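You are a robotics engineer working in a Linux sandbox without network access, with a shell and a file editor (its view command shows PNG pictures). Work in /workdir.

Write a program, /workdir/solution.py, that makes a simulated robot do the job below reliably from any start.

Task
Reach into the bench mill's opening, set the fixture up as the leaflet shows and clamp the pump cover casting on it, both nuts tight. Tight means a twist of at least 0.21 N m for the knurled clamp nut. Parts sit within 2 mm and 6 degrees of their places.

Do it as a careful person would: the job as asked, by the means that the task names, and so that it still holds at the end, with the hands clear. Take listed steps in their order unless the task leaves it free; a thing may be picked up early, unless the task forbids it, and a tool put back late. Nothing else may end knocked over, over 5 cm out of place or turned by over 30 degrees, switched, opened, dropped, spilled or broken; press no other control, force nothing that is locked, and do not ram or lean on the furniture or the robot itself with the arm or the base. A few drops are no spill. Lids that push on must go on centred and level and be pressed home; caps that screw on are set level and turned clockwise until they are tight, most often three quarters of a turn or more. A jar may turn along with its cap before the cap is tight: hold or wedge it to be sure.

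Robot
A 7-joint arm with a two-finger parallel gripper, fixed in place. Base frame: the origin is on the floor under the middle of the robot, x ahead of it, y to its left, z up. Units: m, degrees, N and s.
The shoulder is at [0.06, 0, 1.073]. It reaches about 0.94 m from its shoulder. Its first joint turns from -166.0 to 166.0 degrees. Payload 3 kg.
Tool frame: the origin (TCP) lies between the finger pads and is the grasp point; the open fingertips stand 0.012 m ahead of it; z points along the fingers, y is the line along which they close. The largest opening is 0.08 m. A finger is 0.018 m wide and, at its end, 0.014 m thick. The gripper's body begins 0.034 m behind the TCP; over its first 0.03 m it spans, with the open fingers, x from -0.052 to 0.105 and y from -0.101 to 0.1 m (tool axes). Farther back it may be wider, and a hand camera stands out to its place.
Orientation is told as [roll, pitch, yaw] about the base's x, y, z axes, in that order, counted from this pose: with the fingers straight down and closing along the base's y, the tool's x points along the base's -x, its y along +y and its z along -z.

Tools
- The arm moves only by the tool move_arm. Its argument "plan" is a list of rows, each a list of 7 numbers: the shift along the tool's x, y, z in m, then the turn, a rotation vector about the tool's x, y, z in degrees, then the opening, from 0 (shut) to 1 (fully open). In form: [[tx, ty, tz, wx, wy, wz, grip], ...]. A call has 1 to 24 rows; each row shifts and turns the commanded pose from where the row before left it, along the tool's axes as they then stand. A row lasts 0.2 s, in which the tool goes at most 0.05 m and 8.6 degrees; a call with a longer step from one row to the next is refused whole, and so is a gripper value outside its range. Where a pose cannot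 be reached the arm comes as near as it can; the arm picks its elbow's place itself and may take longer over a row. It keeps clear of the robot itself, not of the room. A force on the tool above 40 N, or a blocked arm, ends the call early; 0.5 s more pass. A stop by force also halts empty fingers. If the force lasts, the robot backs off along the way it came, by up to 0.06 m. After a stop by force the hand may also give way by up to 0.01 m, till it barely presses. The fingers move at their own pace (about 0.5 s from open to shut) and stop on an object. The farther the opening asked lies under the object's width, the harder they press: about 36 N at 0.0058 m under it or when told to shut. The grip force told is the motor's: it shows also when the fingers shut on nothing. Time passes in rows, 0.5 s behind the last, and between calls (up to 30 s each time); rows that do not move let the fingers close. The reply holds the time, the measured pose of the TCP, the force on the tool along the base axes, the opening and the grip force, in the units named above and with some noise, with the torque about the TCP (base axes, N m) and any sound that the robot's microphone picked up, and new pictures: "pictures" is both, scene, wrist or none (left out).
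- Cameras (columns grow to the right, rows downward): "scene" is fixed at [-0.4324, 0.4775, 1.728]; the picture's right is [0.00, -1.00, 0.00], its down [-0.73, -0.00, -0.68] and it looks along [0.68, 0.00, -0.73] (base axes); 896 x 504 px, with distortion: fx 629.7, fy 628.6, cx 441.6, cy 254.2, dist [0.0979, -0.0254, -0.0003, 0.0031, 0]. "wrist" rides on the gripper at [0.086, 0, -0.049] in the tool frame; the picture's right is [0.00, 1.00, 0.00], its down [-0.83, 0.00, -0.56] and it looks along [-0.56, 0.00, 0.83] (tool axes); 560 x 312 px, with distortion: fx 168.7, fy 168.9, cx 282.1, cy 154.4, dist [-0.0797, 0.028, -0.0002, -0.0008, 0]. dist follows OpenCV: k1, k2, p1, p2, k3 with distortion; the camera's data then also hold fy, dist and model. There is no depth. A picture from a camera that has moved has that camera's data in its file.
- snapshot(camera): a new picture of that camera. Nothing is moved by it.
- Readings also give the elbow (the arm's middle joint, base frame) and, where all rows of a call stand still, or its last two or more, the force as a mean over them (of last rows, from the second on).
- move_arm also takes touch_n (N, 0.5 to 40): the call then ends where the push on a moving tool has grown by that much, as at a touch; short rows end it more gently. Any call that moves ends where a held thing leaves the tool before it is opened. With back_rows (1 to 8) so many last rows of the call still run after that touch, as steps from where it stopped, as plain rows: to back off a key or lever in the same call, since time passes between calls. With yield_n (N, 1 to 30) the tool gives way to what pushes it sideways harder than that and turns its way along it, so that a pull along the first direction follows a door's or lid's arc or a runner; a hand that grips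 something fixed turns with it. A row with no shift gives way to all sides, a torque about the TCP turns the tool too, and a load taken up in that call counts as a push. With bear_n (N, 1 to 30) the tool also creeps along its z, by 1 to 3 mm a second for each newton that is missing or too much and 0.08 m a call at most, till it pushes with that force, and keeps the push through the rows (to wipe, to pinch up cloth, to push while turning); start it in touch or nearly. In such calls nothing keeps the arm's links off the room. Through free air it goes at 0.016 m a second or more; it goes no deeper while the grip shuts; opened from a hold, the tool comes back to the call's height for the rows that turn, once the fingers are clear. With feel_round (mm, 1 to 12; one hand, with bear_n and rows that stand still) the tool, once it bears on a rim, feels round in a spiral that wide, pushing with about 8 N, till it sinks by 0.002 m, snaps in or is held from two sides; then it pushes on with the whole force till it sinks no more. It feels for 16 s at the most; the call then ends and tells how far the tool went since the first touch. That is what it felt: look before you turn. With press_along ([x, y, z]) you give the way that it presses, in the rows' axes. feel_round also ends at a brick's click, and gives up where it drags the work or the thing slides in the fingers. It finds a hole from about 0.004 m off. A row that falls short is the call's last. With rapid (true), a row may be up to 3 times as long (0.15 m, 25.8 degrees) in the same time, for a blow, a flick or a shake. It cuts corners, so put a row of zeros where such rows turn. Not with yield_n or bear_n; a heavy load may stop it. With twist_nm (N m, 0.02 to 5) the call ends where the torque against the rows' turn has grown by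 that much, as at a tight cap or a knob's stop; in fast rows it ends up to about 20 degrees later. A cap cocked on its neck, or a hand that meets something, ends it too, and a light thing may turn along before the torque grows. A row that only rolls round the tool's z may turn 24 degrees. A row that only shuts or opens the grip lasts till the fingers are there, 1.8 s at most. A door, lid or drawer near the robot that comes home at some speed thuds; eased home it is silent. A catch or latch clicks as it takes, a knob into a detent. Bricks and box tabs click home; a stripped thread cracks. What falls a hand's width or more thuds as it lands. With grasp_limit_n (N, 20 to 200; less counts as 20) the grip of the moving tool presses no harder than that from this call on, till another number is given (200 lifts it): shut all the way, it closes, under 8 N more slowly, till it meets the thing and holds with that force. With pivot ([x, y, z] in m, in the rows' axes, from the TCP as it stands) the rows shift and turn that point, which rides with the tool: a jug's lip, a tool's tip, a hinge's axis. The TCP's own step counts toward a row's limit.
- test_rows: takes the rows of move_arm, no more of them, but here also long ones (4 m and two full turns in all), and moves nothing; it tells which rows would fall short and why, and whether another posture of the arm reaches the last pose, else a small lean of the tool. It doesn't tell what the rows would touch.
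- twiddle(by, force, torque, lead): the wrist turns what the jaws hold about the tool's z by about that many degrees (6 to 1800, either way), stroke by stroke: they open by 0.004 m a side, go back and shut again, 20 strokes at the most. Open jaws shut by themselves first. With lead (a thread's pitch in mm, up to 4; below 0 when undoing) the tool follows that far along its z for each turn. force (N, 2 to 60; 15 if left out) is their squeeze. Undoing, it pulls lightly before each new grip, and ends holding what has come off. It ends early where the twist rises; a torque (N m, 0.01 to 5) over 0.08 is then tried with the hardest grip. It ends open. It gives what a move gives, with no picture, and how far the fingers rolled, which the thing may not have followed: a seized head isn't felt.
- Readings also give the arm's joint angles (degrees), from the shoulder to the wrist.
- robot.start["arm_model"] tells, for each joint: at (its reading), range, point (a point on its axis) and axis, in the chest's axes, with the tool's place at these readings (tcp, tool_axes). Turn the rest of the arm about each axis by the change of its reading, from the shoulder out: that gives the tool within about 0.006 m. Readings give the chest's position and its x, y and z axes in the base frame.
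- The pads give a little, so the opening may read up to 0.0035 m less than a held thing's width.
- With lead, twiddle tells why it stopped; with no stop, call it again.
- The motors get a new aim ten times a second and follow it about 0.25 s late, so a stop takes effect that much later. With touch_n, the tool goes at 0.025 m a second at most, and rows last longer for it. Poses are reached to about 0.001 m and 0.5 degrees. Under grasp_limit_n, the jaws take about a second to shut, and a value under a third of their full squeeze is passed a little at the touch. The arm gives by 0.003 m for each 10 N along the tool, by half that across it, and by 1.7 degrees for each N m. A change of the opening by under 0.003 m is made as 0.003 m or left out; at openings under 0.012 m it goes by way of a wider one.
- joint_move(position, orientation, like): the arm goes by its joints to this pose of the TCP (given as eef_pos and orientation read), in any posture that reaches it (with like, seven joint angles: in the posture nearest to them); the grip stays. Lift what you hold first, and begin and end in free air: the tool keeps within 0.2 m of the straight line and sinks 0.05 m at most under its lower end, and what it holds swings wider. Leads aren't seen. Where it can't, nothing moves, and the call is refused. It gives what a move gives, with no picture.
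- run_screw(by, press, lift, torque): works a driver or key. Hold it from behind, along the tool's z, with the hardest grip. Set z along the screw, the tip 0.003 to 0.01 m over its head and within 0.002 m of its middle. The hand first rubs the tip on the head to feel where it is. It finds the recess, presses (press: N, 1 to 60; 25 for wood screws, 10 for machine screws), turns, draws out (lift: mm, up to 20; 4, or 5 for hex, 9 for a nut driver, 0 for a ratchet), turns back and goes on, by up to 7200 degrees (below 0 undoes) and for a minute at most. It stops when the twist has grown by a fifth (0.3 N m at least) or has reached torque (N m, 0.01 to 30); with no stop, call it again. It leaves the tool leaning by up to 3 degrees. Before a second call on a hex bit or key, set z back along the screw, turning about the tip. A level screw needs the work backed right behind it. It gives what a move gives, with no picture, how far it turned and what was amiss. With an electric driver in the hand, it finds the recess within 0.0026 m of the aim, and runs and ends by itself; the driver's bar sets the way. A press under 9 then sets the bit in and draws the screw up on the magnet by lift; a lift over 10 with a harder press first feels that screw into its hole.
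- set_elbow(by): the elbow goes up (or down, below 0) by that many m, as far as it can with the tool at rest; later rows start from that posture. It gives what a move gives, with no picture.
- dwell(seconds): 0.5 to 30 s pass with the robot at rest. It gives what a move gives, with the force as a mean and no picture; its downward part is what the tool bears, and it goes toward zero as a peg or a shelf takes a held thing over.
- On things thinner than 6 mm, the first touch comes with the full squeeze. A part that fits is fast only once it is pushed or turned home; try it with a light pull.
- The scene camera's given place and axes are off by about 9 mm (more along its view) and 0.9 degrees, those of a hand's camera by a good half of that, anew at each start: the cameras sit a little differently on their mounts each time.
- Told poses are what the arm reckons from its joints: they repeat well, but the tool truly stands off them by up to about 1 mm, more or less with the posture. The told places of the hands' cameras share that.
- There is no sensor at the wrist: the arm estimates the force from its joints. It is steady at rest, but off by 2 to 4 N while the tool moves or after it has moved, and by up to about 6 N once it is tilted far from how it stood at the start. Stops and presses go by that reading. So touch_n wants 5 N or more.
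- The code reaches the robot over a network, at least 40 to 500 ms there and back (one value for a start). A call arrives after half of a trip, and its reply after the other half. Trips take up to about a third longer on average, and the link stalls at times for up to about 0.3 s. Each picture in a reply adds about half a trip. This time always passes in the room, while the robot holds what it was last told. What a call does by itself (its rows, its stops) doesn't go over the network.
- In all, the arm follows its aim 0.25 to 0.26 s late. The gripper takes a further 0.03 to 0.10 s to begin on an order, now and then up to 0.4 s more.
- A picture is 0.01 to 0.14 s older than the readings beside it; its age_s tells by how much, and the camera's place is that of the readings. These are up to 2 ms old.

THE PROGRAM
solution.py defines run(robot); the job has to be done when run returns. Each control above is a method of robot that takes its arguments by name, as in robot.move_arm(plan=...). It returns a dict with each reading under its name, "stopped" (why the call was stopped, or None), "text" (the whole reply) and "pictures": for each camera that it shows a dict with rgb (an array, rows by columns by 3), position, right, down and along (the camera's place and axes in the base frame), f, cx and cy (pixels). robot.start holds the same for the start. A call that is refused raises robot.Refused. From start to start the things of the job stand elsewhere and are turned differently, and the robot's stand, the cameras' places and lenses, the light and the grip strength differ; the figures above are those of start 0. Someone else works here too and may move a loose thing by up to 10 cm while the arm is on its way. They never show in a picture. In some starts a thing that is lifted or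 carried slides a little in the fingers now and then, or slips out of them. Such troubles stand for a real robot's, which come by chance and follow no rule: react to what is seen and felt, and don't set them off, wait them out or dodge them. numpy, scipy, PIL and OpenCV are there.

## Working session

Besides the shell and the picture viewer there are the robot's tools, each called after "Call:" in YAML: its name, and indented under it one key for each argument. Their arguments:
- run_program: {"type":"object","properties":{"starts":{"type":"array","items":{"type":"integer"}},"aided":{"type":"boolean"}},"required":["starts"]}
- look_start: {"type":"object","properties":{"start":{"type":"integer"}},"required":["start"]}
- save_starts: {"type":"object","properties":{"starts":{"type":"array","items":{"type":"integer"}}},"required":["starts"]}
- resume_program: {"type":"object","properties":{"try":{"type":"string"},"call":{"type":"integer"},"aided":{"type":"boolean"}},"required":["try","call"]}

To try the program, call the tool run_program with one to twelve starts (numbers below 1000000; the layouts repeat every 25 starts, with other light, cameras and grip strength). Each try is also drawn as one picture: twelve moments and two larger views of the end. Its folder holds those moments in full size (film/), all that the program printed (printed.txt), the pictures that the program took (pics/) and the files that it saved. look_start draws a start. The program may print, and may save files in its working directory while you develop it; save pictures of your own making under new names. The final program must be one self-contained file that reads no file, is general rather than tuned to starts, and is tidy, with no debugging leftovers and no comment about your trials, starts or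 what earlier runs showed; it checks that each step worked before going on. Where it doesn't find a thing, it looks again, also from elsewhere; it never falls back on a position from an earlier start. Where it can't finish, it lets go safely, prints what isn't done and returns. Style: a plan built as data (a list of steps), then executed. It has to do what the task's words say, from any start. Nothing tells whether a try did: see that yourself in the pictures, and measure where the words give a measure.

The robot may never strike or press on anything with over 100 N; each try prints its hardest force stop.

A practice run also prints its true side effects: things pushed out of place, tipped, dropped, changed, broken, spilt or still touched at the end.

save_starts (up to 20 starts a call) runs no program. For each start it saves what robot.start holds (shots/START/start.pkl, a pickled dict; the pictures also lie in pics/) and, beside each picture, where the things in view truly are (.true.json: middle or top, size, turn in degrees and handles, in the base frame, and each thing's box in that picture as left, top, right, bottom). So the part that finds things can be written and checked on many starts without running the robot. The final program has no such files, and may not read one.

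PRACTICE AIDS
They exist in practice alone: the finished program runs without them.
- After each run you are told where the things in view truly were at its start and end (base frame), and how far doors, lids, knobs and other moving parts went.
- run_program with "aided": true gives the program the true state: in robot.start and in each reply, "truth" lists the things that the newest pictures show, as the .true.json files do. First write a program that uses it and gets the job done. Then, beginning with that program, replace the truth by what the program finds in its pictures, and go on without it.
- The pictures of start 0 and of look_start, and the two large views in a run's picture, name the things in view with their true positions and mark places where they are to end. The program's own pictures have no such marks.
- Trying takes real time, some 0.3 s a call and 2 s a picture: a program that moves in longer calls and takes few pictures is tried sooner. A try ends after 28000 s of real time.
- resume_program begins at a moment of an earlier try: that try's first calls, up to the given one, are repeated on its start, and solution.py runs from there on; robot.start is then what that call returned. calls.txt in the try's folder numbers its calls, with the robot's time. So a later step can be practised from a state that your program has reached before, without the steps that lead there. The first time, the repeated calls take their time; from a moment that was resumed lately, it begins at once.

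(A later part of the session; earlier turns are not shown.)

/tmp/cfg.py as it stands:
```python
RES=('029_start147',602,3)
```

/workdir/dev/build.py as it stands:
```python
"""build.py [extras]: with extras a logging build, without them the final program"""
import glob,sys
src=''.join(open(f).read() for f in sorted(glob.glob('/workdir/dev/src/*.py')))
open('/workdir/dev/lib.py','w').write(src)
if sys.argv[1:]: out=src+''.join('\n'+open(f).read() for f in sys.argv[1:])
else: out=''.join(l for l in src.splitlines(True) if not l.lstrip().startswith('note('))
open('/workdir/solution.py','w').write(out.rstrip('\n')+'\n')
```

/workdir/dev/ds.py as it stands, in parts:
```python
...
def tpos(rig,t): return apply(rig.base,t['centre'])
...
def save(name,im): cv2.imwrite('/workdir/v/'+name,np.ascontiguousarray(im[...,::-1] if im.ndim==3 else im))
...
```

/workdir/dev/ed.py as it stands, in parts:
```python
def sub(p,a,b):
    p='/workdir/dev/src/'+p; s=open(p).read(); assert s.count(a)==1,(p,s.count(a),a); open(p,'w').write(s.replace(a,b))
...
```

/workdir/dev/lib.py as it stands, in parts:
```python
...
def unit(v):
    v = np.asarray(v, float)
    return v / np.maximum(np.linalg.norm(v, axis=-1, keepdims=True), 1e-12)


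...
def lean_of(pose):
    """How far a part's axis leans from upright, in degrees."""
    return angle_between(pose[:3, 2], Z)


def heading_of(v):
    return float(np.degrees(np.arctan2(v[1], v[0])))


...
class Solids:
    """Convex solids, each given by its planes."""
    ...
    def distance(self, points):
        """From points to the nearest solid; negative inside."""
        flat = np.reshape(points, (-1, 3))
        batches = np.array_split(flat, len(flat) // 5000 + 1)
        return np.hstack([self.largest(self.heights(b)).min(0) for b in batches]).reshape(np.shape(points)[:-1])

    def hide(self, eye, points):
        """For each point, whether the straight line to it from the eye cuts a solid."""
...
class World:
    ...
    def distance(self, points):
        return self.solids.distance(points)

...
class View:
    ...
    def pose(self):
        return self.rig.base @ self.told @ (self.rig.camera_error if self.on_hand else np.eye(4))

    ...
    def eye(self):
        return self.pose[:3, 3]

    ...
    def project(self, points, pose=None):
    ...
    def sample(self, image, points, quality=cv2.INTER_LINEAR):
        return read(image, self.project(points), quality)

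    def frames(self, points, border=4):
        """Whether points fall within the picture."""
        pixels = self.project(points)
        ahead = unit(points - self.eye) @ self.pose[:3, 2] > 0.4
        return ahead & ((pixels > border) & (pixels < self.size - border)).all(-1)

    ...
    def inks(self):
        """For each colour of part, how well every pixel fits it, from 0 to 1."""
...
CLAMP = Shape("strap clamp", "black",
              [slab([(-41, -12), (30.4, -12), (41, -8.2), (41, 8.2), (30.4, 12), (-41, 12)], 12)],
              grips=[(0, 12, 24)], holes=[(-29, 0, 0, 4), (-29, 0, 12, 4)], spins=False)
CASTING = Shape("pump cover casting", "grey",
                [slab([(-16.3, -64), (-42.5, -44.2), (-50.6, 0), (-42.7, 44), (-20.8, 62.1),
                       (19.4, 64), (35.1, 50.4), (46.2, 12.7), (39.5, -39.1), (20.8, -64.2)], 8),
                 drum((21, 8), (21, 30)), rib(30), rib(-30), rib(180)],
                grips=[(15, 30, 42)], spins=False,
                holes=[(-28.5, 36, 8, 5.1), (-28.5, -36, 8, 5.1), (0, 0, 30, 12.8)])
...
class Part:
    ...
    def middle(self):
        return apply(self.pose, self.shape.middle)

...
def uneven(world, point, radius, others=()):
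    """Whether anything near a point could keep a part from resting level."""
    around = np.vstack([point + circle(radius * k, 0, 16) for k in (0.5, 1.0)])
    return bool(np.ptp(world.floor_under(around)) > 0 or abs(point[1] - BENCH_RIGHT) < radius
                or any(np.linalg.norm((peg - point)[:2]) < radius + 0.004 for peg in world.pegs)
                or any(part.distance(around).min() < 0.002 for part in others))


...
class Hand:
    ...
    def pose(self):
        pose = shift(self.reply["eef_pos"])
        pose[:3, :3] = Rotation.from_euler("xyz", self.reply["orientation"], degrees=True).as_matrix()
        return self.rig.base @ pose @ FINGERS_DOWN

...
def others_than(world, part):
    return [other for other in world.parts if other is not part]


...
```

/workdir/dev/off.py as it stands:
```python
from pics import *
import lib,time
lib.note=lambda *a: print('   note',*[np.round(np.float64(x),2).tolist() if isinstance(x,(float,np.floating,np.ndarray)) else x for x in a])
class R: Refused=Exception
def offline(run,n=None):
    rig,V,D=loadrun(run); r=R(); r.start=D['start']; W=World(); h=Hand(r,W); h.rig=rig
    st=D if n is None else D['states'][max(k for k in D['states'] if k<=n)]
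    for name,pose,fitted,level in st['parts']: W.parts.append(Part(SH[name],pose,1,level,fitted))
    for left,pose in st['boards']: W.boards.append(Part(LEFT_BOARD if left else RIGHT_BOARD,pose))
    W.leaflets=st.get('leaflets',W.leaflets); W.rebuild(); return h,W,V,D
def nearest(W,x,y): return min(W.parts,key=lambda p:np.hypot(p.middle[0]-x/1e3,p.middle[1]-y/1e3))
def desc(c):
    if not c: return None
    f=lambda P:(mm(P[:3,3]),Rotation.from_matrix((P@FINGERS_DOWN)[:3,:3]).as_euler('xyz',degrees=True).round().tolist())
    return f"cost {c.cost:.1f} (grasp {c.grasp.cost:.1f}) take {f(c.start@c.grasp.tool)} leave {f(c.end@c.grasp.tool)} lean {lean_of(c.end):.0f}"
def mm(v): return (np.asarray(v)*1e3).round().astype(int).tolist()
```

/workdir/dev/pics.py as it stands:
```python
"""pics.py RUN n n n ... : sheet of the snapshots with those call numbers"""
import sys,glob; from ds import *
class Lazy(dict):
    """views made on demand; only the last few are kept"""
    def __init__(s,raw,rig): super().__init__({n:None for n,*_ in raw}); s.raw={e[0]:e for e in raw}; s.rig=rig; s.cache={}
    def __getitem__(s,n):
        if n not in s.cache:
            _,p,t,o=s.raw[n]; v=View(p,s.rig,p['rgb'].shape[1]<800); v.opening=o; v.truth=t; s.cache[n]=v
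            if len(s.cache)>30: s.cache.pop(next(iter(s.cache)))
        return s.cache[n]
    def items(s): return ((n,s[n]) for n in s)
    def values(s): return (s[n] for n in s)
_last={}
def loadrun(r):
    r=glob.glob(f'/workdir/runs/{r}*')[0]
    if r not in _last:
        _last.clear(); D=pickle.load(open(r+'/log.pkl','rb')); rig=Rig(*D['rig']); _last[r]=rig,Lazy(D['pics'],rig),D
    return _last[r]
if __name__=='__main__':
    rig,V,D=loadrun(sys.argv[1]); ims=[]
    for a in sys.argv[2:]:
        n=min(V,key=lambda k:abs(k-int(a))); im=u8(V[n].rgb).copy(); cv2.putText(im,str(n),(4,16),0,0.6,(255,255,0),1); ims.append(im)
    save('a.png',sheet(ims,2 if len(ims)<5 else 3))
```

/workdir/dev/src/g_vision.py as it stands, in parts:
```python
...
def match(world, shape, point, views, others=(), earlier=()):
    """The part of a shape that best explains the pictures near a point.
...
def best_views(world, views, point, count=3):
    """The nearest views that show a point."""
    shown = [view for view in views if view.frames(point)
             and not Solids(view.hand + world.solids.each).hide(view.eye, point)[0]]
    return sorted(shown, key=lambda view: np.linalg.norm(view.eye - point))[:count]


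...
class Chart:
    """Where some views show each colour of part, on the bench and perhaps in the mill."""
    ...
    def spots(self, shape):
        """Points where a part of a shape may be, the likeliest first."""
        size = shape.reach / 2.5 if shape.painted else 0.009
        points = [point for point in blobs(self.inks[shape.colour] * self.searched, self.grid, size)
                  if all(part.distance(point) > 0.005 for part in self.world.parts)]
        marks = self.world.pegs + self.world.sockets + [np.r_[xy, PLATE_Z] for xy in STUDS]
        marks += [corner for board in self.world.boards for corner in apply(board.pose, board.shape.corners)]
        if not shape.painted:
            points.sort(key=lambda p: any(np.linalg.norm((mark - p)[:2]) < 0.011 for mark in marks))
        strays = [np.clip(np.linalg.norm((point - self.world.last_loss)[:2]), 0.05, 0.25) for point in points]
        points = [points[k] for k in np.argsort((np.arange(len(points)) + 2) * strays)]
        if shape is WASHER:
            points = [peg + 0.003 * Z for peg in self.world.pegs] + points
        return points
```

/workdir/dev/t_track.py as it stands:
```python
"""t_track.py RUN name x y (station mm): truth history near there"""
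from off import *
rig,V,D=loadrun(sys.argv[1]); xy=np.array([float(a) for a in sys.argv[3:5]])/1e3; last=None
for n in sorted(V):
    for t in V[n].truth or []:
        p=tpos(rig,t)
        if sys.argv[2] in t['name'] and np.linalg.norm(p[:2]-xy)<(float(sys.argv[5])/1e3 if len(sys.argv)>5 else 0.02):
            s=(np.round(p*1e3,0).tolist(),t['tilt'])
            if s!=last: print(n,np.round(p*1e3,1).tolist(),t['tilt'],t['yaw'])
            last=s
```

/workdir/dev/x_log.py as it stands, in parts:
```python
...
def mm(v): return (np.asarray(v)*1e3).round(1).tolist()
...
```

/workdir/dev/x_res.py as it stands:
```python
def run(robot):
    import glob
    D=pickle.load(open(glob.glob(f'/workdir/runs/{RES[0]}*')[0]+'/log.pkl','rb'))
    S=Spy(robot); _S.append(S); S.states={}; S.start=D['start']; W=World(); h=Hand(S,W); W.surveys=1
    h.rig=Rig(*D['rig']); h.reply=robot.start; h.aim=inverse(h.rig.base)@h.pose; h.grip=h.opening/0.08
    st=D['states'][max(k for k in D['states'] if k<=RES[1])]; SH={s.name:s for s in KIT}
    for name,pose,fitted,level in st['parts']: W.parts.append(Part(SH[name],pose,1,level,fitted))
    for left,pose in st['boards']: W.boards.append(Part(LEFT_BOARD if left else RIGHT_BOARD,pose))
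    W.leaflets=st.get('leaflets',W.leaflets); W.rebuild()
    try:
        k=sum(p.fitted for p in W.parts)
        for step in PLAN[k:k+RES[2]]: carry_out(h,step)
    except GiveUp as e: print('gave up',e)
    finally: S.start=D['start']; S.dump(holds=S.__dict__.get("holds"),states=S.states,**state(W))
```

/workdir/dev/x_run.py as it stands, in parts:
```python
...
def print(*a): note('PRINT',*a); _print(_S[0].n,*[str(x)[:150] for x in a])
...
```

View /workdir/v/a.png

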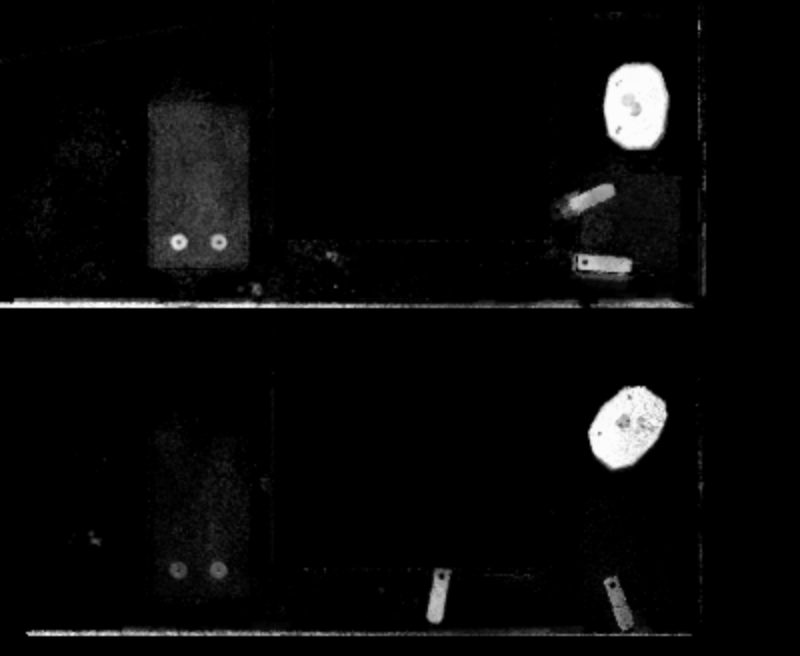

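```bash
cd /workdir/dev; python - <<'EOF'
from ed import *
sub('g_vision.py','''        size = shape.reach / 2.5 if shape.painted else 0.009
''','''        size = shape.reach / (1.5 if shape is CASTING else 2.5) if shape.painted else 0.009
''')
EOF
python build.py x_log.py x_run.py; grep -h "DROP" /workdir/runs/034*/calls.log | cut -c6-70 | paste - - -; python t_track.py 034_start176 clamp -120 0 150 | tail -4;  grep "# stock" /workdir/runs/034_start176/calls.log | tail -7 | grep -o "clamp[^ ]* [^ ]*" | paste -s; cat > t_clamp.py <<'EOF'
from off import *
h,W,V,D=offline('034_start176',1176); W.parts=[p for p in W.parts if p.shape is not CLAMP or p.middle[1]<-.2]
ns=[n for n in sorted(V) if 972<n<1176]
T=[tpos(h.rig,t) for n in ns for t in V[n].truth if t['name']==CLAMP.name and abs(tpos(h.rig,t)[1])<0.2][0]; print(mm(T))
far=[n for n in ns if V[n].eye[2]>0.925]; print(far)
views=[V[n] for n in far[-21:]]; ch=Chart(W,views,True); sp=ch.spots(CLAMP); print([mm(p)[:2] for p in sp[:14]])
for p in list(sp)+[T]:
    if np.linalg.norm((p-T)[:2])<0.05:
        r=match(W,CLAMP,p,best_views(W,views,p),W.parts); print(mm(p),round(r.score,2),mm(r.middle-T),round(lean_of(r.pose)))
vs=best_views(W,[V[n] for n in ns[:29]]+views,T,4)
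f=lambda a: cv2.cvtColor(cv2.resize(np.uint8(np.clip(a,0,1)*255)[::-1,::-1],(840,340)),cv2.COLOR_GRAY2RGB)
ims=[cv2.resize(cv2.getRectSubPix(u8(v.rgb),(140,112),tuple(map(float,v.project(T)))),(420,340)) for v in vs]
save('a.png',np.vstack([np.hstack([f(ch.inks['black']*ch.searched),ims[0]]),np.hstack(ims[1:4])]))
EOF
python t_clamp.py
```

```text
DROP locating pin [-155.67, 184.8, 900.9]	DROP pump cover casting [-108.44, -177.31, 944.55]	DROP strap clamp [-62.87, -88.5, 935.27]
DROP strap clamp [-122.88, -9.55, 964.46]	DROP pump cover casting [-103.43, -69.01, 926.07]	DROP brass rest pad [-90.77, 120.86, 907.51]
DROP pump cover casting [-12.55, -167.71, 921.85]	DROP knurled clamp nut [-101.68, -82.56, 934.93]	DROP brass rest pad [-54.26, 14.39, 914.84]
DROP brass rest pad [-80.9, 81.01, 908.29]	DROP heel post [-55.79, 26.7, 926.13]	DROP pump cover casting [-131.05, -118.38, 917.97]
DROP pump cover casting [-57.98, -182.88, 938.4]		
2492 [-123.2, -9.6, 766.0] 0 144.0
2492 [0.5, 87.3, 863.0] 0 135.0
2494 [-123.2, -9.6, 766.0] 0 144.0
2494 [0.5, 87.3, 863.0] 0 135.0
clamp[-216, -352]/42/0.59	clamp[-143, -156]/63/0.39	clamp[-142, -156]/60/0.38	clamp[64, -186]/13/0.34
[-123, -10, 766]
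[976, 978, 980, 982, 984, 989, 991, 993, 998, 1000, 1002, 1004, 1006, 1011, 1033, 1035, 1037, 1042, 1044, 1047, 1049, 1051, 1054, 1056, 1058, 1060, 1062, 1064, 1066, 1068, 1070, 1087, 1092, 1103, 1108, 1111, 1113, 1122, 1124, 1137, 1139, 1141, 1143, 1145, 1147, 1149, 1158, 1161, 1163, 1173]
[[-128, 17], [-23, 179], [-59, -178], [7, -178], [31, 182], [-122, 170], [199, -103], [181, -175], [-128, -172], [199, 101], [109, 173], [121, -103], [118, 104], [22, 65]]
[-128, 17, 772] 0.18 [1, 0, -1] 7
[-123, -10, 766] 0.14 [-2, -2, 0] 0
```

View /workdir/v/a.png

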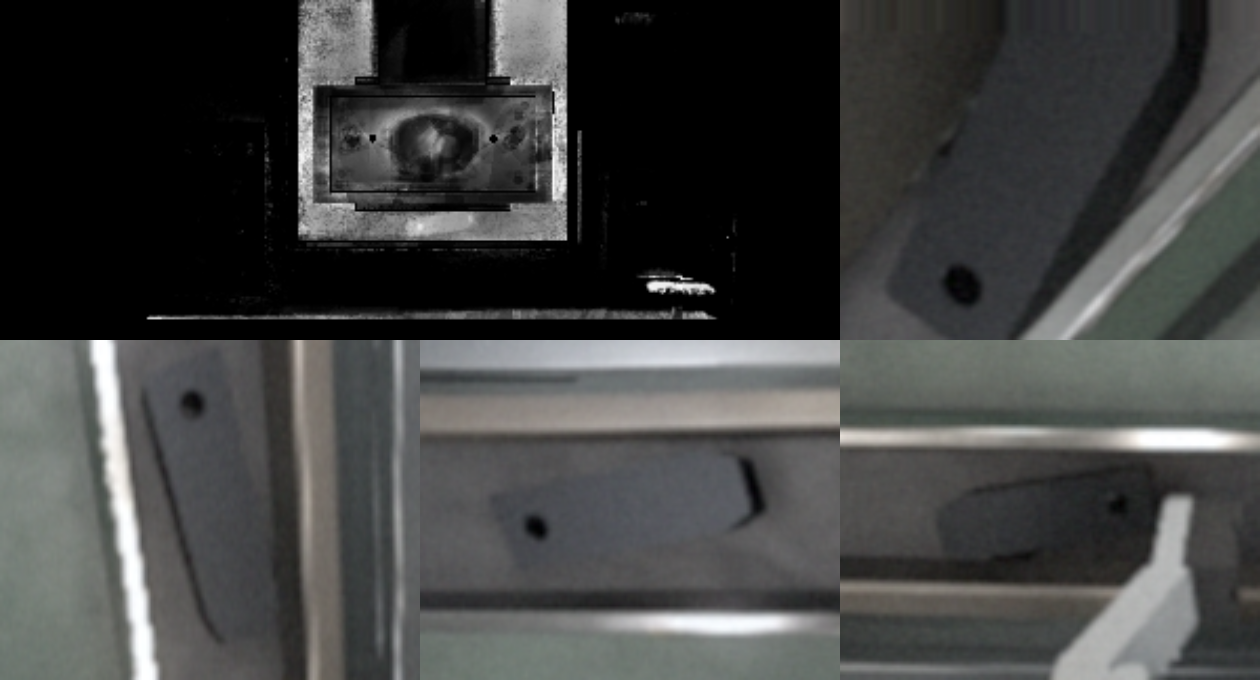

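```bash
cd /workdir/dev; cat > t_col.py <<'EOF'
from off import *
import sys
for run in sys.argv[1:]:
    V=D=h=None; h,W,V,D=offline(run); acc={}
    fixed={'tray':[(-.128,y,.760) for y in (-.12,.1,.15)],'table':[(-.03,.158,.815),(-.03,-.158,.815),(-.085,.06,.815)],'plate':[(.04,.1,.835),(.04,-.1,.835),(-.06,.1,.835)]}
    for n in sorted(V)[::3]:
        v=V[n]
        if not v.on_hand: continue
        col=np.log(cv2.GaussianBlur(v.rgb,(0,0),1.5)+12)-h.rig.bench_colour
        pts=[(k,np.array(p)) for k,ps in fixed.items() for p in ps]
        for t in v.truth or []:
            p=tpos(h.rig,t)
            if t['name']==CLAMP.name and t['tilt']<3 and p[2]<.8: pts.append(('clampT' if abs(p[1])<.2 and p[0]>-.15 else 'clamp',p+0.006*Z))
            if t['name']==CASTING.name and t['tilt']<3: pts.append(('castP' if p[2]>.85 else 'cast',p+(0.033,0.0,-0.007)))
        B=Solids(v.hand+W.solids.each)
        for k,p in pts:
            if v.frames(p,10) and np.linalg.norm(v.eye-p)<0.3 and unit(v.eye-p)[2]>0.8 and not B.hide(v.eye,p+0.001*Z)[0]:
                c=v.sample(col,p[None,None])[0,0]; acc.setdefault(k,[]).append((c.mean(),c[0]-c[1],c[2]-c[1],c[2]-c[0]))
    print(run,'light red blue b-r')
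    for k,a in sorted(acc.items()): a=np.array(a); print('  %-6s %3d'%(k,len(a)),np.median(a,0).round(2),'b-r 10/90%',np.percentile(a[:,3],[10,90]).round(2))
EOF
python t_col.py 034_start176 033_start171 033_start163 031_start155
```

```text
034_start176 light red blue b-r
  cast    10 [-0.05  0.07  0.1   0.03] b-r 10/90% [0.   0.05]
  castP    3 [0.22 0.08 0.09 0.  ] b-r 10/90% [-0.01  0.04]
  clamp   11 [-0.78  0.09  0.11  0.01] b-r 10/90% [0.   0.05]
  clampT  29 [-0.82  0.08  0.11  0.04] b-r 10/90% [0.   0.07]
  plate   45 [-0.11  0.08  0.1   0.02] b-r 10/90% [0.   0.05]
  table   67 [ 0.04  0.09  0.07 -0.02] b-r 10/90% [-0.05  0.02]
  tray   119 [-0.38  0.12  0.07 -0.04] b-r 10/90% [-0.07 -0.02]
033_start171 light red blue b-r
  cast     1 [0.12 0.07 0.11 0.03] b-r 10/90% [0.03 0.03]
  clamp   17 [-0.92  0.09  0.1   0.01] b-r 10/90% [-0.    0.04]
  plate   39 [-0.16  0.08  0.1   0.02] b-r 10/90% [0.01 0.04]
  table   46 [ 0.09  0.1   0.07 -0.03] b-r 10/90% [-0.04  0.02]
  tray    65 [-0.41  0.12  0.08 -0.04] b-r 10/90% [-0.06 -0.  ]
033_start163 light red blue b-r
  cast     1 [-0.4   0.05  0.09  0.03] b-r 10/90% [0.03 0.03]
  castP    1 [0.34 0.07 0.1  0.02] b-r 10/90% [0.02 0.02]
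  clamp    3 [-1.56  0.05  0.1   0.05] b-r 10/90% [0.05 0.07]
  plate    8 [-0.28  0.07  0.1   0.03] b-r 10/90% [0.02 0.05]
  table   11 [-0.32  0.09  0.08 -0.01] b-r 10/90% [-0.02  0.02]
  tray    15 [-0.42  0.11  0.08 -0.03] b-r 10/90% [-0.05 -0.01]
031_start155 light red blue b-r
  cast     5 [-0.21  0.06  0.1   0.04] b-r 10/90% [-0.    0.05]
  castP    4 [-0.4   0.07  0.09  0.02] b-r 10/90% [0.01 0.03]
  clamp    8 [-0.97  0.07  0.11  0.04] b-r 10/90% [0.02 0.07]
  plate    8 [-0.16  0.07  0.1   0.04] b-r 10/90% [-0.29  0.05]
  table   11 [-0.06  0.08  0.09  0.01] b-r 10/90% [-0.04  0.02]
  tray    16 [-0.54  0.1   0.08 -0.02] b-r 10/90% [-0.04 -0.01]
```

```bash
cd /workdir/dev; cat > t_flat.py <<'EOF'
"""flat parts at every look_again: old against new matcher, error against the truth"""
from off import *
import sys,re,lib_old as O
for run in [r.split('/')[-1] for a in sys.argv[1:] for r in sorted(glob.glob(f'/workdir/runs/{a}*'))]:
    V=D=h=vs=None; snaps=[]; out=[]
    for l in open(f'/workdir/runs/{run}/calls.log'):
        if l.rstrip().endswith(' snap'): snaps.append(int(l.split()[0]))
        m=re.match(r'\s+# plan (strap clamp|pump cover casting) \[(.*?)\] (\S+) (\S+)',l)
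        if not m: continue
        h,W,V,D=offline(run,snaps[-1]); vs=[V[n] for n in snaps[-2:]]; s=SH[m[1]]; p=np.array(eval(m[2]))/1e3
        ts=[t for v in vs for t in v.truth if t['name']==s.name]
        if not ts: continue
        t=min(ts,key=lambda t:np.linalg.norm(tpos(h.rig,t)-p)); T=tpos(h.rig,t)
        oth=[q for q in W.parts if q.shape is not s or np.linalg.norm(q.middle-p)>0.02]; oth=[q for q in oth if np.linalg.norm(q.middle-p)>0.015]
        if not uneven(W,p,s.reach,[q for q in oth if q.distance(p)<0.08]): continue
        r=match(W,s,p+(0.004,-0.004,0),vs,oth)
        e=np.linalg.norm(r.middle-T)*1e3; e0=np.linalg.norm(p-T)*1e3
        out.append(f"{s.name[-4:]} t{t['tilt']}: {float(m[4]):.2f}/{float(m[3]):.0f}/{e0:.0f} > {r.score:.2f}/{lean_of(r.pose):.0f}/{e:.0f}"+(' !!!' if e>e0+2 or abs(min(lean_of(r.pose),180-lean_of(r.pose))-min(t['tilt'],180-t['tilt']))>6 else ''))
    print(run[4:],' | '.join(out),flush=True)
EOF
(timeout 570 python t_flat.py 033 > /tmp/f1.txt &  timeout 570 python t_flat.py 031 > /tmp/f2.txt; wait); cat /tmp/f1.txt /tmp/f2.txt | cut -c1-250
```

```text
start161 lamp t0: 0.50/0/1 > 0.50/0/1 | lamp t0: 0.57/0/0 > 0.57/0/0 | lamp t0: 0.49/0/1 > 0.49/0/1 | lamp t0: 0.52/0/1 > 0.52/0/1 | lamp t0: 0.52/0/1 > 0.52/0/1
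start162 lamp t0: 0.54/0/1 > 0.54/0/1 | lamp t0: 0.47/0/1 > 0.47/0/1
start163 ting t0: 0.57/0/2 > 0.57/0/2 | lamp t0: 0.53/0/0 > 0.53/0/0
start164 lamp t0: 0.50/0/2 > 0.50/0/2 | lamp t11: 0.56/12/2 > 0.56/12/2
start165 lamp t0: 0.58/0/0 > 0.58/0/0 | lamp t18: 0.49/18/1 > 0.48/18/1
start166 lamp t0: 0.59/0/1 > 0.59/0/1
start167 ting t0: 0.56/0/3 > 0.56/0/3 | lamp t0: 0.55/0/1 > 0.55/0/1 | lamp t0: 0.55/0/1 > 0.55/0/1 | lamp t0: 0.49/0/1 > 0.49/0/1
start168 lamp t0: 0.53/0/1 > 0.53/0/1 | lamp t23: 0.54/24/1 > 0.54/24/1
start169 lamp t0: 0.61/0/1 > 0.61/0/1
start170 lamp t0: 0.66/0/1 > 0.66/0/1 | lamp t0: 0.74/0/1 > 0.74/0/1
start171 
start172 lamp t0: 0.54/0/1 > 0.54/0/1 | lamp t4: 0.62/5/2 > 0.62/5/2
start149 ting t0: 0.54/0/3 > 0.54/0/3 | lamp t0: 0.55/0/1 > 0.55/0/1
start150 lamp t0: 0.68/0/0 > 0.67/0/0 | lamp t0: 0.55/0/0 > 0.55/0/0
start151 lamp t0: 0.67/0/1 > 0.67/0/1 | lamp t42: 0.64/42/2 > 0.64/42/2 | lamp t42: 0.67/42/1 > 0.67/42/1 | lamp t0: 0.76/0/1 > 0.76/0/1
start152 lamp t42: 0.54/42/1 > 0.54/42/1 | lamp t42: 0.59/40/1 > 0.59/41/1 | lamp t0: 0.72/0/0 > 0.72/0/0
start153 lamp t0: 0.45/0/0 > 0.45/0/0 | lamp t0: 0.53/8/1 > 0.50/0/0
start154 ting t0: 0.53/0/1 > 0.27/0/1 | lamp t0: 0.58/0/1 > 0.58/0/1 | lamp t0: 0.54/0/1 > 0.54/0/1
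start155 lamp t0: 0.59/0/1 > 0.59/0/1
start156 lamp t0: 0.50/0/0 > 0.50/0/0 | lamp t0: 0.52/0/2 > 0.52/0/2
start157 ting t0: 0.49/0/3 > 0.49/0/3 | ting t0: 0.53/0/3 > 0.53/0/3 | lamp t0: 0.61/0/2 > 0.61/0/2
start158 lamp t11: 0.46/11/1 > 0.46/11/1 | lamp t0: 0.43/0/2 > 0.43/0/2
start159 lamp t17: 0.60/17/1 > 0.60/17/1 | lamp t0: 0.58/0/1 > 0.58/0/1
start160 lamp t0: 0.62/0/1 > 0.62/0/1
```

```bash
cd /workdir/dev; ./lg 034_start181 1222 1400 200 | grep "#" | cut -c1-200 | sed 's/# stock.*\(casting[^ ]* [^ ]*\).*/# stock \1/' | head -20
```

```text
   # DROP pump cover casting [-57.98,-182.88,938.4]
   # PRINT casting: dropped the pump cover casting
   # leaflet [197.06,263.63] 13.47 0.45 0.29
   # leaflet [196.16,263.95] 12.96 0.72 0.54
```

```bash
cd /workdir/dev; cat > t_cast5.py <<'EOF'
from off import *
h,W,V,D=offline('034_start181',1534); ns=[n for n in sorted(V) if 1226<n<1290][:13]; views=[V[n] for n in ns]
t=[t for v in views for t in v.truth if t['name']==CASTING.name][0]; T=tpos(h.rig,t); print(mm(T),t['tilt'])
print([(p.shape.name,mm(p.middle)) for p in W.parts if p.distance(T)<0.1],[mm(b.middle) for b in W.boards])
sp=Chart(W,views,False).spots(CASTING); print([mm(p-T)[:2] for p in sp[:5]])
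p=min(sp,key=lambda p:np.linalg.norm(p-T)); vs=best_views(W,views,p); r=match(W,CASTING,p,vs,W.parts); print(round(r.score,2),mm(r.middle-T),round(lean_of(r.pose)))
save('a.png',np.hstack([u8(v.rgb) for v in vs[:2]]))
h,W,V,D=offline('031_start154'); 
snaps=[]
for l in open('/workdir/runs/031_start154/calls.log'):
    if l.rstrip().endswith(' snap'): snaps.append(int(l.split()[0]))
    if 'plan pump' in l:
        h,W,V,D=offline('031_start154',snaps[-1]); c=[p for p in W.parts if p.shape is CASTING][0]; vs=[V[n] for n in snaps[-2:]]
        for off in ((.004,-.004,0),(0,0,0),(-.004,.004,0),(.008,0,0)):
            r=match(W,CASTING,c.middle+off,vs,others_than(W,c)); print(round(r.score,2),mm(r.middle-c.middle),round(heading_of(r.pose[:,0])-heading_of(c.pose[:,0])))
EOF
python t_cast5.py
```

```text
[-75, -296, 767] 159
[('strap clamp', [-63, -386, 751])] [[-68, 301, 738], [-124, -330, 738]]
[[-2, 4], [-11, 634], [73, 637], [-185, 736], [-188, -59]]
0.15 [6, -6, 21] 21
0.59 [0, 0, 0] 1
0.59 [0, 0, 0] 1
0.59 [0, 0, 0] 1
0.59 [0, 0, 0] 1
0.07 [-2, 21, 0] -190
0.09 [-25, 13, 0] -77
0.11 [-30, 14, 0] -82
0.07 [11, 23, 0] 0
```

View /workdir/v/a.png

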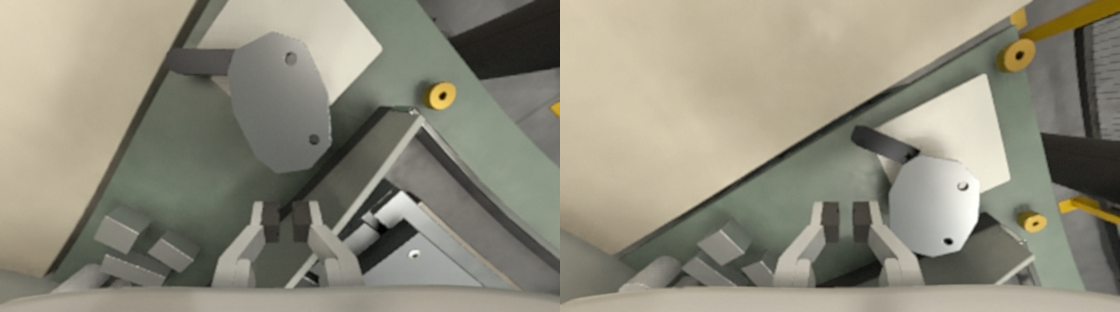

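```bash
cd /workdir/dev; sed -n '312,316p' /workdir/runs/033_start171/calls.txt; sed 's/^    try:$/    W.parts=[p for p in W.parts if p.shape is not CASTING]; W.last_loss=np.array([-.079,-.035,.92])\n    try:/' x_res.py > /tmp/x_res2.py; echo "RES=('033_start171',314,1)" > /tmp/cfg.py; python build.py x_log.py x_run.py /tmp/cfg.py /tmp/x_res2.py
```

```text
312 620.1 s joint_move
313 621.4 s move_arm
314 623.5 s move_arm
315 626.2 s joint_move
316 626.5 s snapshot
```

Call:
resume_program:
  try: "033_start171"
  call: 314
  aided: true

```text
start 171: the program ran to its end; ended at 1418 s after 353 calls; force stops 0; side effects: none; picture: runs/035_start171/film.png
truly, at the start (base frame, m): brass rest pad middle [0.28, 0.579, 0.742], turned 116.0 degrees; brass rest pad middle [0.372, 0.307, 0.742], turned 7.0 degrees; brass rest pad middle [0.141, 0.524, 0.742], turned -98.0 degrees; locating pin middle [0.178, 0.504, 0.75], turned 136.0 degrees; heel post middle [0.484, 0.594, 0.739], turned -49.0 degrees; strap clamp middle [0.836, -0.076, 0.736], turned -56.0 degrees; thick washer middle [0.264, 0.462, 0.755], turned 45.0 degrees; locating pin middle [0.424, 0.216, 0.75], turned -147.0 degrees; heel post middle [0.477, 0.486, 0.75], turned -132.0 degrees; strap clamp middle [0.758, 0.067, 0.751], turned 60.0 degrees; thick washer middle [0.306, 0.419, 0.755], turned 45.0 degrees; pump cover casting middle [0.912, 0.151, 0.745], turned 27.0 degrees; knurled clamp nut middle [0.566, 0.096, 0.739], turned 154.0 degrees; knurled clamp nut middle [0.595, 0.026, 0.739], turned 87.0 degrees
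truly, at the end (base frame, m): brass rest pad middle [0.59, 0.365, 0.837], turned 87.0 degrees; locating pin middle [0.627, 0.278, 0.845], turned -142.0 degrees; heel post middle [0.708, 0.247, 0.845], turned -4.0 degrees; strap clamp middle [0.836, -0.076, 0.736], turned -56.0 degrees; thick washer middle [0.264, 0.462, 0.755], turned 45.0 degrees; locating pin middle [0.575, 0.329, 0.845], turned -121.0 degrees; heel post middle [0.544, 0.411, 0.845], turned 179.0 degrees; strap clamp middle [0.758, 0.067, 0.751], turned 60.0 degrees; thick washer middle [0.306, 0.419, 0.755], turned 45.0 degrees; pump cover casting middle [0.62, 0.323, 0.864], turned -45.0 degrees; knurled clamp nut middle [0.566, 0.096, 0.739], turned 154.0 degrees; knurled clamp nut middle [0.595, 0.026, 0.739], turned 87.0 degrees; parts board middle [0.345, 0.501, 0.743], turned -45.0 degrees; parts board middle [0.737, -0.008, 0.737], turned -42.0 degrees
0 casting: no loose pump cover casting has been found
178 stock: missing ['pump cover casting']
178 casting: no loose pump cover casting has been found
```

```bash
cd /workdir/dev; ./lg 035_start171 175 360 190 | grep -v "^[0-9]* J" | cut -c1-190 | sed 's/# stock.*\(casting[^ ]* [^ ]* [^ ]*\).*/# stock \1/' | tail -24; cat > t_cast6.py <<'EOF'
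from off import *
h,W,V,D=offline('035_start171',178); W.last_loss=np.array([-.079,-.035,.92]); ns=sorted(V)
T=np.array([-.1216,-.0475,.806])
def show(r): return round(r.score,2),mm(r.middle-T),round(lean_of(r.pose))
# split into surveys: a survey starts with a view of the first bench spot
starts=[n for n in ns if V[n].frames(np.array([-.21,-.1,.745]),60) and abs(np.linalg.norm(V[n].eye-(-.21,-.1,.745))-.21)<.035 and V[n].eye[2]>.9]
print(starts)
for n0 in starts:
    k=ns.index(n0); views=[V[n] for n in ns[k:k+18]]
    if len(views)<18: continue
    sp=Chart(W,views,True).spots(CASTING)[:8]; print(n0,[mm(p)[:2] for p in sp])
    for p in sp:
        if np.linalg.norm((p-T)[:2])<0.06: print('    ',mm(p),show(match(W,CASTING,p,best_views(W,views,p),W.parts)))
EOF
timeout 500 python t_cast6.py
```

```text
   # stock clamp[-96,-278]/4/1.00 clamp[-142,-435]/0/1.00 nut[-209,-119]/46/1.00 nut[-240,-191]/0/1.00 washer[-159,351]/0/1.00 washer[-160,291]/0/1.00
   # PRINT stock: missing [pump cover casting]
   # PRINT casting: no loose pump cover casting has been found
179 {plan: 1} p=[-250.4,555.3,857.4] o=[0.1,0.2,80.0] F=[-0.6,-0.9,-0.6] gap=8.1 
180 {plan: 7,touch_n: 15} p=[-250.7,554.8,887.6] o=[0.0,0.2,80.0] F=[0.6,-1.4,-0.5] gap=8.1 
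   # leaflet [205.95,282.63] 16.32 0.41 0.34
   # leaflet [204.99,282.48] 16.3 0.71 0.85
   # stock clamp[-96,-278]/4/1.00 clamp[-142,-435]/0/1.00 nut[-209,-119]/46/1.00 nut[-240,-191]/0/1.00 washer[-159,351]/0/1.00 washer[-160,291]/0/1.00 casting[-121,-47]/47/0.51
   # plan pump cover casting [-120.35,-46.34,807.31] 47.03 0.52 1.09
335 {plan: 1} p=[-112.7,-51.0,872.4] o=[-0.2,0.1,-0.0] F=[0.9,-1.2,0.6] gap=60.5 
   # last 0.79 0.61 0.51
338 {plan: 1,touch_n: 8} p=[-128.4,-48.7,839.3] o=[7.3,-46.7,-9.8] F=[2.0,-2.2,-0.7] gap=60.5 
339 {plan: 9,touch_n: 7} p=[-127.8,-46.5,815.3] o=[7.3,-46.8,-9.8] F=[1.5,-0.4,-2.0] gap=60.5 
340 {plan: 1} p=[-128.1,-46.3,815.2] o=[7.3,-46.6,-9.8] F=[1.3,-0.2,-1.5] gap=41.8 
341 {plan: 4} p=[-127.9,-46.6,844.7] o=[7.3,-46.5,-9.7] F=[1.0,-2.1,-3.5] gap=41.8 
342 {plan: 2} p=[-128.2,-46.7,869.0] o=[7.3,-46.5,-9.7] F=[1.9,-2.2,-3.4] gap=41.8 
   # hold pump cover casting 0.88 [0.53,0.53,0.31,0.31] 0.6
   # truehold [1.35,-2.55,1.3] tilt 1 believed 0.25 
347 {plan: 1,touch_n: 8} p=[-7.2,-0.1,903.9] o=[0.3,-0.4,0.2] F=[-0.2,-1.5,-3.3] gap=41.8 
348 {plan: 16,touch_n: 6} p=[-6.6,0.2,876.0] o=[0.2,-0.4,0.2] F=[-1.8,-1.5,-2.8] gap=41.8 STOP 16 touch
349 {plan: 1} p=[-6.5,0.0,876.2] o=[0.3,-0.4,0.2] F=[-1.1,-1.5,-0.5] gap=54.9 
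350 {plan: 5} p=[-6.9,0.0,920.7] o=[0.2,-0.4,0.2] F=[-1.1,-0.6,-0.6] gap=54.9 
   # seat pump cover casting 0.48 [0.2,-0.0,-0.0] 0.0 False
[4, 51, 55, 118, 182, 233, 294, 332]
4 [[-101, -37], [-59, 122], [52, 113], [55, -142], [-11, 338], [199, -37], [-257, 566], [-236, -286]]
     [-101, -37, 797] (0.51, [1, 2, 2], 48)
51 [[13, -4], [37, -121], [199, -136], [-23, 287], [-260, 449], [-263, 578], [136, 134]]
55 [[16, -1], [199, -139], [-23, 287], [-260, 449], [-263, 578], [-239, -286]]
118 [[-50, -88], [-53, 95], [-251, 452], [-251, 581], [139, -145], [-254, 251], [142, 119], [-2, 290]]
182 [[-104, -76], [-41, 119], [-152, 329], [4, 335], [157, -127], [52, -151], [-257, 617], [-257, 491]]
     [-104, -76, 772] (0.2, [-26, -34, 20], 30)
233 [[-50, -94], [-38, 95], [151, -142], [-254, 617], [-254, 467], [130, 125], [-47, 299], [-257, 272]]
294 [[-98, -31], [-47, 83], [-257, 554], [148, 125], [-260, 239], [199, -145], [-248, -283]]
     [-98, -31, 797] (0.48, [1, 2, 2], 49)
```

```bash
cd /workdir/dev; ls; wc -l src/*.py; cat src/i_stock.py
```

```text
__pycache__
ba0.py
base.py
build.py
cal.py
coarse.py
ds.py
ed.py
geo0.py
geo1.py
he4.pkl
he7.pkl
lay.py
lg
lib.py
lib_old.py
lint.py
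off.py
pics.py
pindata.pkl
postdata.pkl
postp.pkl
res
sheet.py
src
stations.pkl
t_a.py
t_bias.py
t_cal.py
t_cam.py
t_cast.py
t_cast2.py
t_cast3.py
t_cast4.py
t_cast5.py
t_cast6.py
t_cl.py
t_clamp.py
t_col.py
t_det.py
t_end.py
t_f.py
t_f2.py
t_f3.py
t_fit.py
t_flat.py
t_g.py
t_g2.py
t_g3.py
t_g4.py
t_g5.py
t_geo.py
t_hold.py
t_hold2.py
t_ik.py
t_leaf.py
t_leaf2.py
t_leaf3.py
t_lean.py
t_lean2.py
t_lean3.py
t_lean4.py
t_lean5.py
t_lean6.py
t_lost.py
t_m.py
t_m2.py
t_m3.py
t_near.py
t_ok.py
t_pin.py
t_pin2.py
t_pin3.py
t_pindata.py
t_post.py
t_post2.py
t_post3.py
t_post4.py
t_post5.py
t_post6.py
t_post7.py
t_postdata.py
t_prof.py
t_rake.py
t_rake2.py
t_rect.py
t_rough.py
t_rough2.py
t_sc.py
t_seat.py
t_seat2.py
t_shape.py
t_shove.py
t_slip.py
t_stat.py
t_tilt.py
t_touch.py
t_track.py
t_tray.py
t_w.py
t_w2.py
t_w3.py
t_why.py
x_collect.py
x_drop.py
x_e1.py
x_e2.py
x_e3.py
x_log.py
x_res.py
x_run.py
x_shape.py
    19 src/a_head.py
    33 src/b_model.py
   110 src/c_geom.py
    89 src/d_arm.py
   180 src/e_world.py
   197 src/f_camera.py
   131 src/g_shapes.py
   355 src/g_vision.py
   265 src/h_hand.py
   103 src/i_stock.py
   245 src/j_grasp.py
   125 src/j_shove.py
   210 src/k_work.py
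   200 src/l_job.py
  2262 total
# ---------------------------------------------------------------- finding the parts

BENCH_SPOTS = [(-0.21, -0.1), (-0.17, -0.33), (-0.06, -0.27), (0.08, -0.33), (-0.04, -0.41),
               (-0.21, 0.08), (-0.17, 0.25), (-0.05, 0.24), (0.08, 0.26), (0.03, 0.42),
               (-0.08, 0.48), (-0.19, 0.42)]
MILL_SPOTS = [(-0.1, 0.13), (0.04, 0.14), (-0.1, 0.0), (0.08, 0.0), (0.04, -0.14), (-0.1, -0.13)]
PLAIN_SCORE, CLOSE_SCORE = 0.5, 0.34


def examine(hand, shape, point, others, earlier=()):
    """The best match for a shape near a point, from two close looks."""
    distance = 0.13 if earlier else max(0.13, 0.1 + 1.3 * shape.reach)
    views = [hand.look_at(point, distance, steepest=15)]
    with suppress(Trouble):
        views.append(hand.look_at(point, distance, away_from=point - views[0].eye, steepest=30))
    return match(hand.world, shape, point, views, others, earlier)


def find_leaflet(hand):
    """Measures where the leaflet stands, so that the arm may come close to it."""
    world, views = hand.world, []
    nearest = shift(LEAFLET_CORNER) @ turn(Z, LEAFLET_HEADING)
    world.leaflets = [nearest]
    world.rebuild()
    foot = apply(nearest, (-0.02, 0.08, 0.02))
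    for _ in range(3):
        with suppress(Trouble):
            views.append(hand.look_at(foot, 0.25, away_from=foot - views[-1].eye if views else None, steepest=25))
        world.leaflets = []
        world.rebuild()
        matcher = Matcher(world, LEAFLET, views)
        pose = max((matcher.refine(shift(x, y, 0) @ nearest, LEVEL, [0.02, 0.008, 0.003, 0.0])
                    for x, y in product((0.01, 0.03, 0.05), repeat=2)), key=matcher.score)
        note("leaflet", pose[:2, 3] * 1e3, heading_of(pose[:, 0]), matcher.score(pose), matcher.share(pose))
        found = matcher.score(pose) > PLAIN_SCORE
        world.leaflets = [pose if found else nearest]
        world.rebuild()
        if found:
            return


def missing(world, shape):
    return KIT[shape] - sum(part.shape is shape for part in world.parts)


def add_if_clear(world, part):
    """Notes a part, if one like it is missing and its place is not taken."""
    taken = any(other.distance(part.points()).min() < -0.003 or other.distance(part.middle) < 0
                for other in world.parts)
    if missing(world, part.shape) and not taken:
        world.parts.append(part)


def find_kind(hand, shape, chart, views):
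    """Notes the plain parts of a shape, from the survey or a closer look; gives all that it examined."""
    def worth_a_look(point):
        return missing(world, shape) and all(part.distance(point) > 0.003 for part in world.parts)

    world, doubtful, examined = hand.world, [], []
    for rank, point in enumerate(chart.spots(shape)[:4 * missing(world, shape) + 4]):
        if worth_a_look(point):
            part = match(world, shape, point, best_views(world, views, point), world.parts)
            if part.score > PLAIN_SCORE and shape is not PIN:
                add_if_clear(world, part)
            else:
                doubtful.append((rank / 50 - part.score, part.middle if part.score > 0.3 else point))
    for _, point in sorted(doubtful, key=lambda spot: spot[0])[:2 * missing(world, shape) + 3]:
        if worth_a_look(point):
            with suppress(Trouble):
                examined.append(examine(hand, shape, point, world.parts))
                if examined[-1].score > PLAIN_SCORE - 0.05:
                    add_if_clear(world, examined[-1])
    return examined


def take_stock(hand):
    """Finds the boards and the parts that are missing, looking again from elsewhere if need be."""
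    world, examined = hand.world, []
    for attempt in range(3):
        spots = [(*xy, BOARD_Z) for xy in BENCH_SPOTS] + [(*xy, 0.81) for xy in MILL_SPOTS] * (attempt > 0)
        aside = apply(turn(Z, 130 * world.surveys), X) * 0.03 * (world.surveys > 0)
        world.surveys += 1
        views = []
        for spot in spots:
            with suppress(Trouble):
                views.append(hand.look_at(spot + aside, 0.21, steepest=8 + 10 * attempt))
        if hand.rig.bench_colour is None:
            hand.rig.bench_colour = bench_colour(views)
        if attempt == 0 or len(world.boards) < 2:
            find_boards(world, views)
        if attempt == 0:
            find_leaflet(hand)
        chart = Chart(world, views, inside_mill=attempt > 0)
        for shape in KIT:
            if missing(world, shape):
                examined += find_kind(hand, shape, chart, views)
        for part in sorted(examined, key=lambda part: -part.score):
            if part.score > CLOSE_SCORE + 0.06 * (attempt == 0):
                add_if_clear(world, part)
        if not any(missing(world, shape) for shape in KIT):
            return
```

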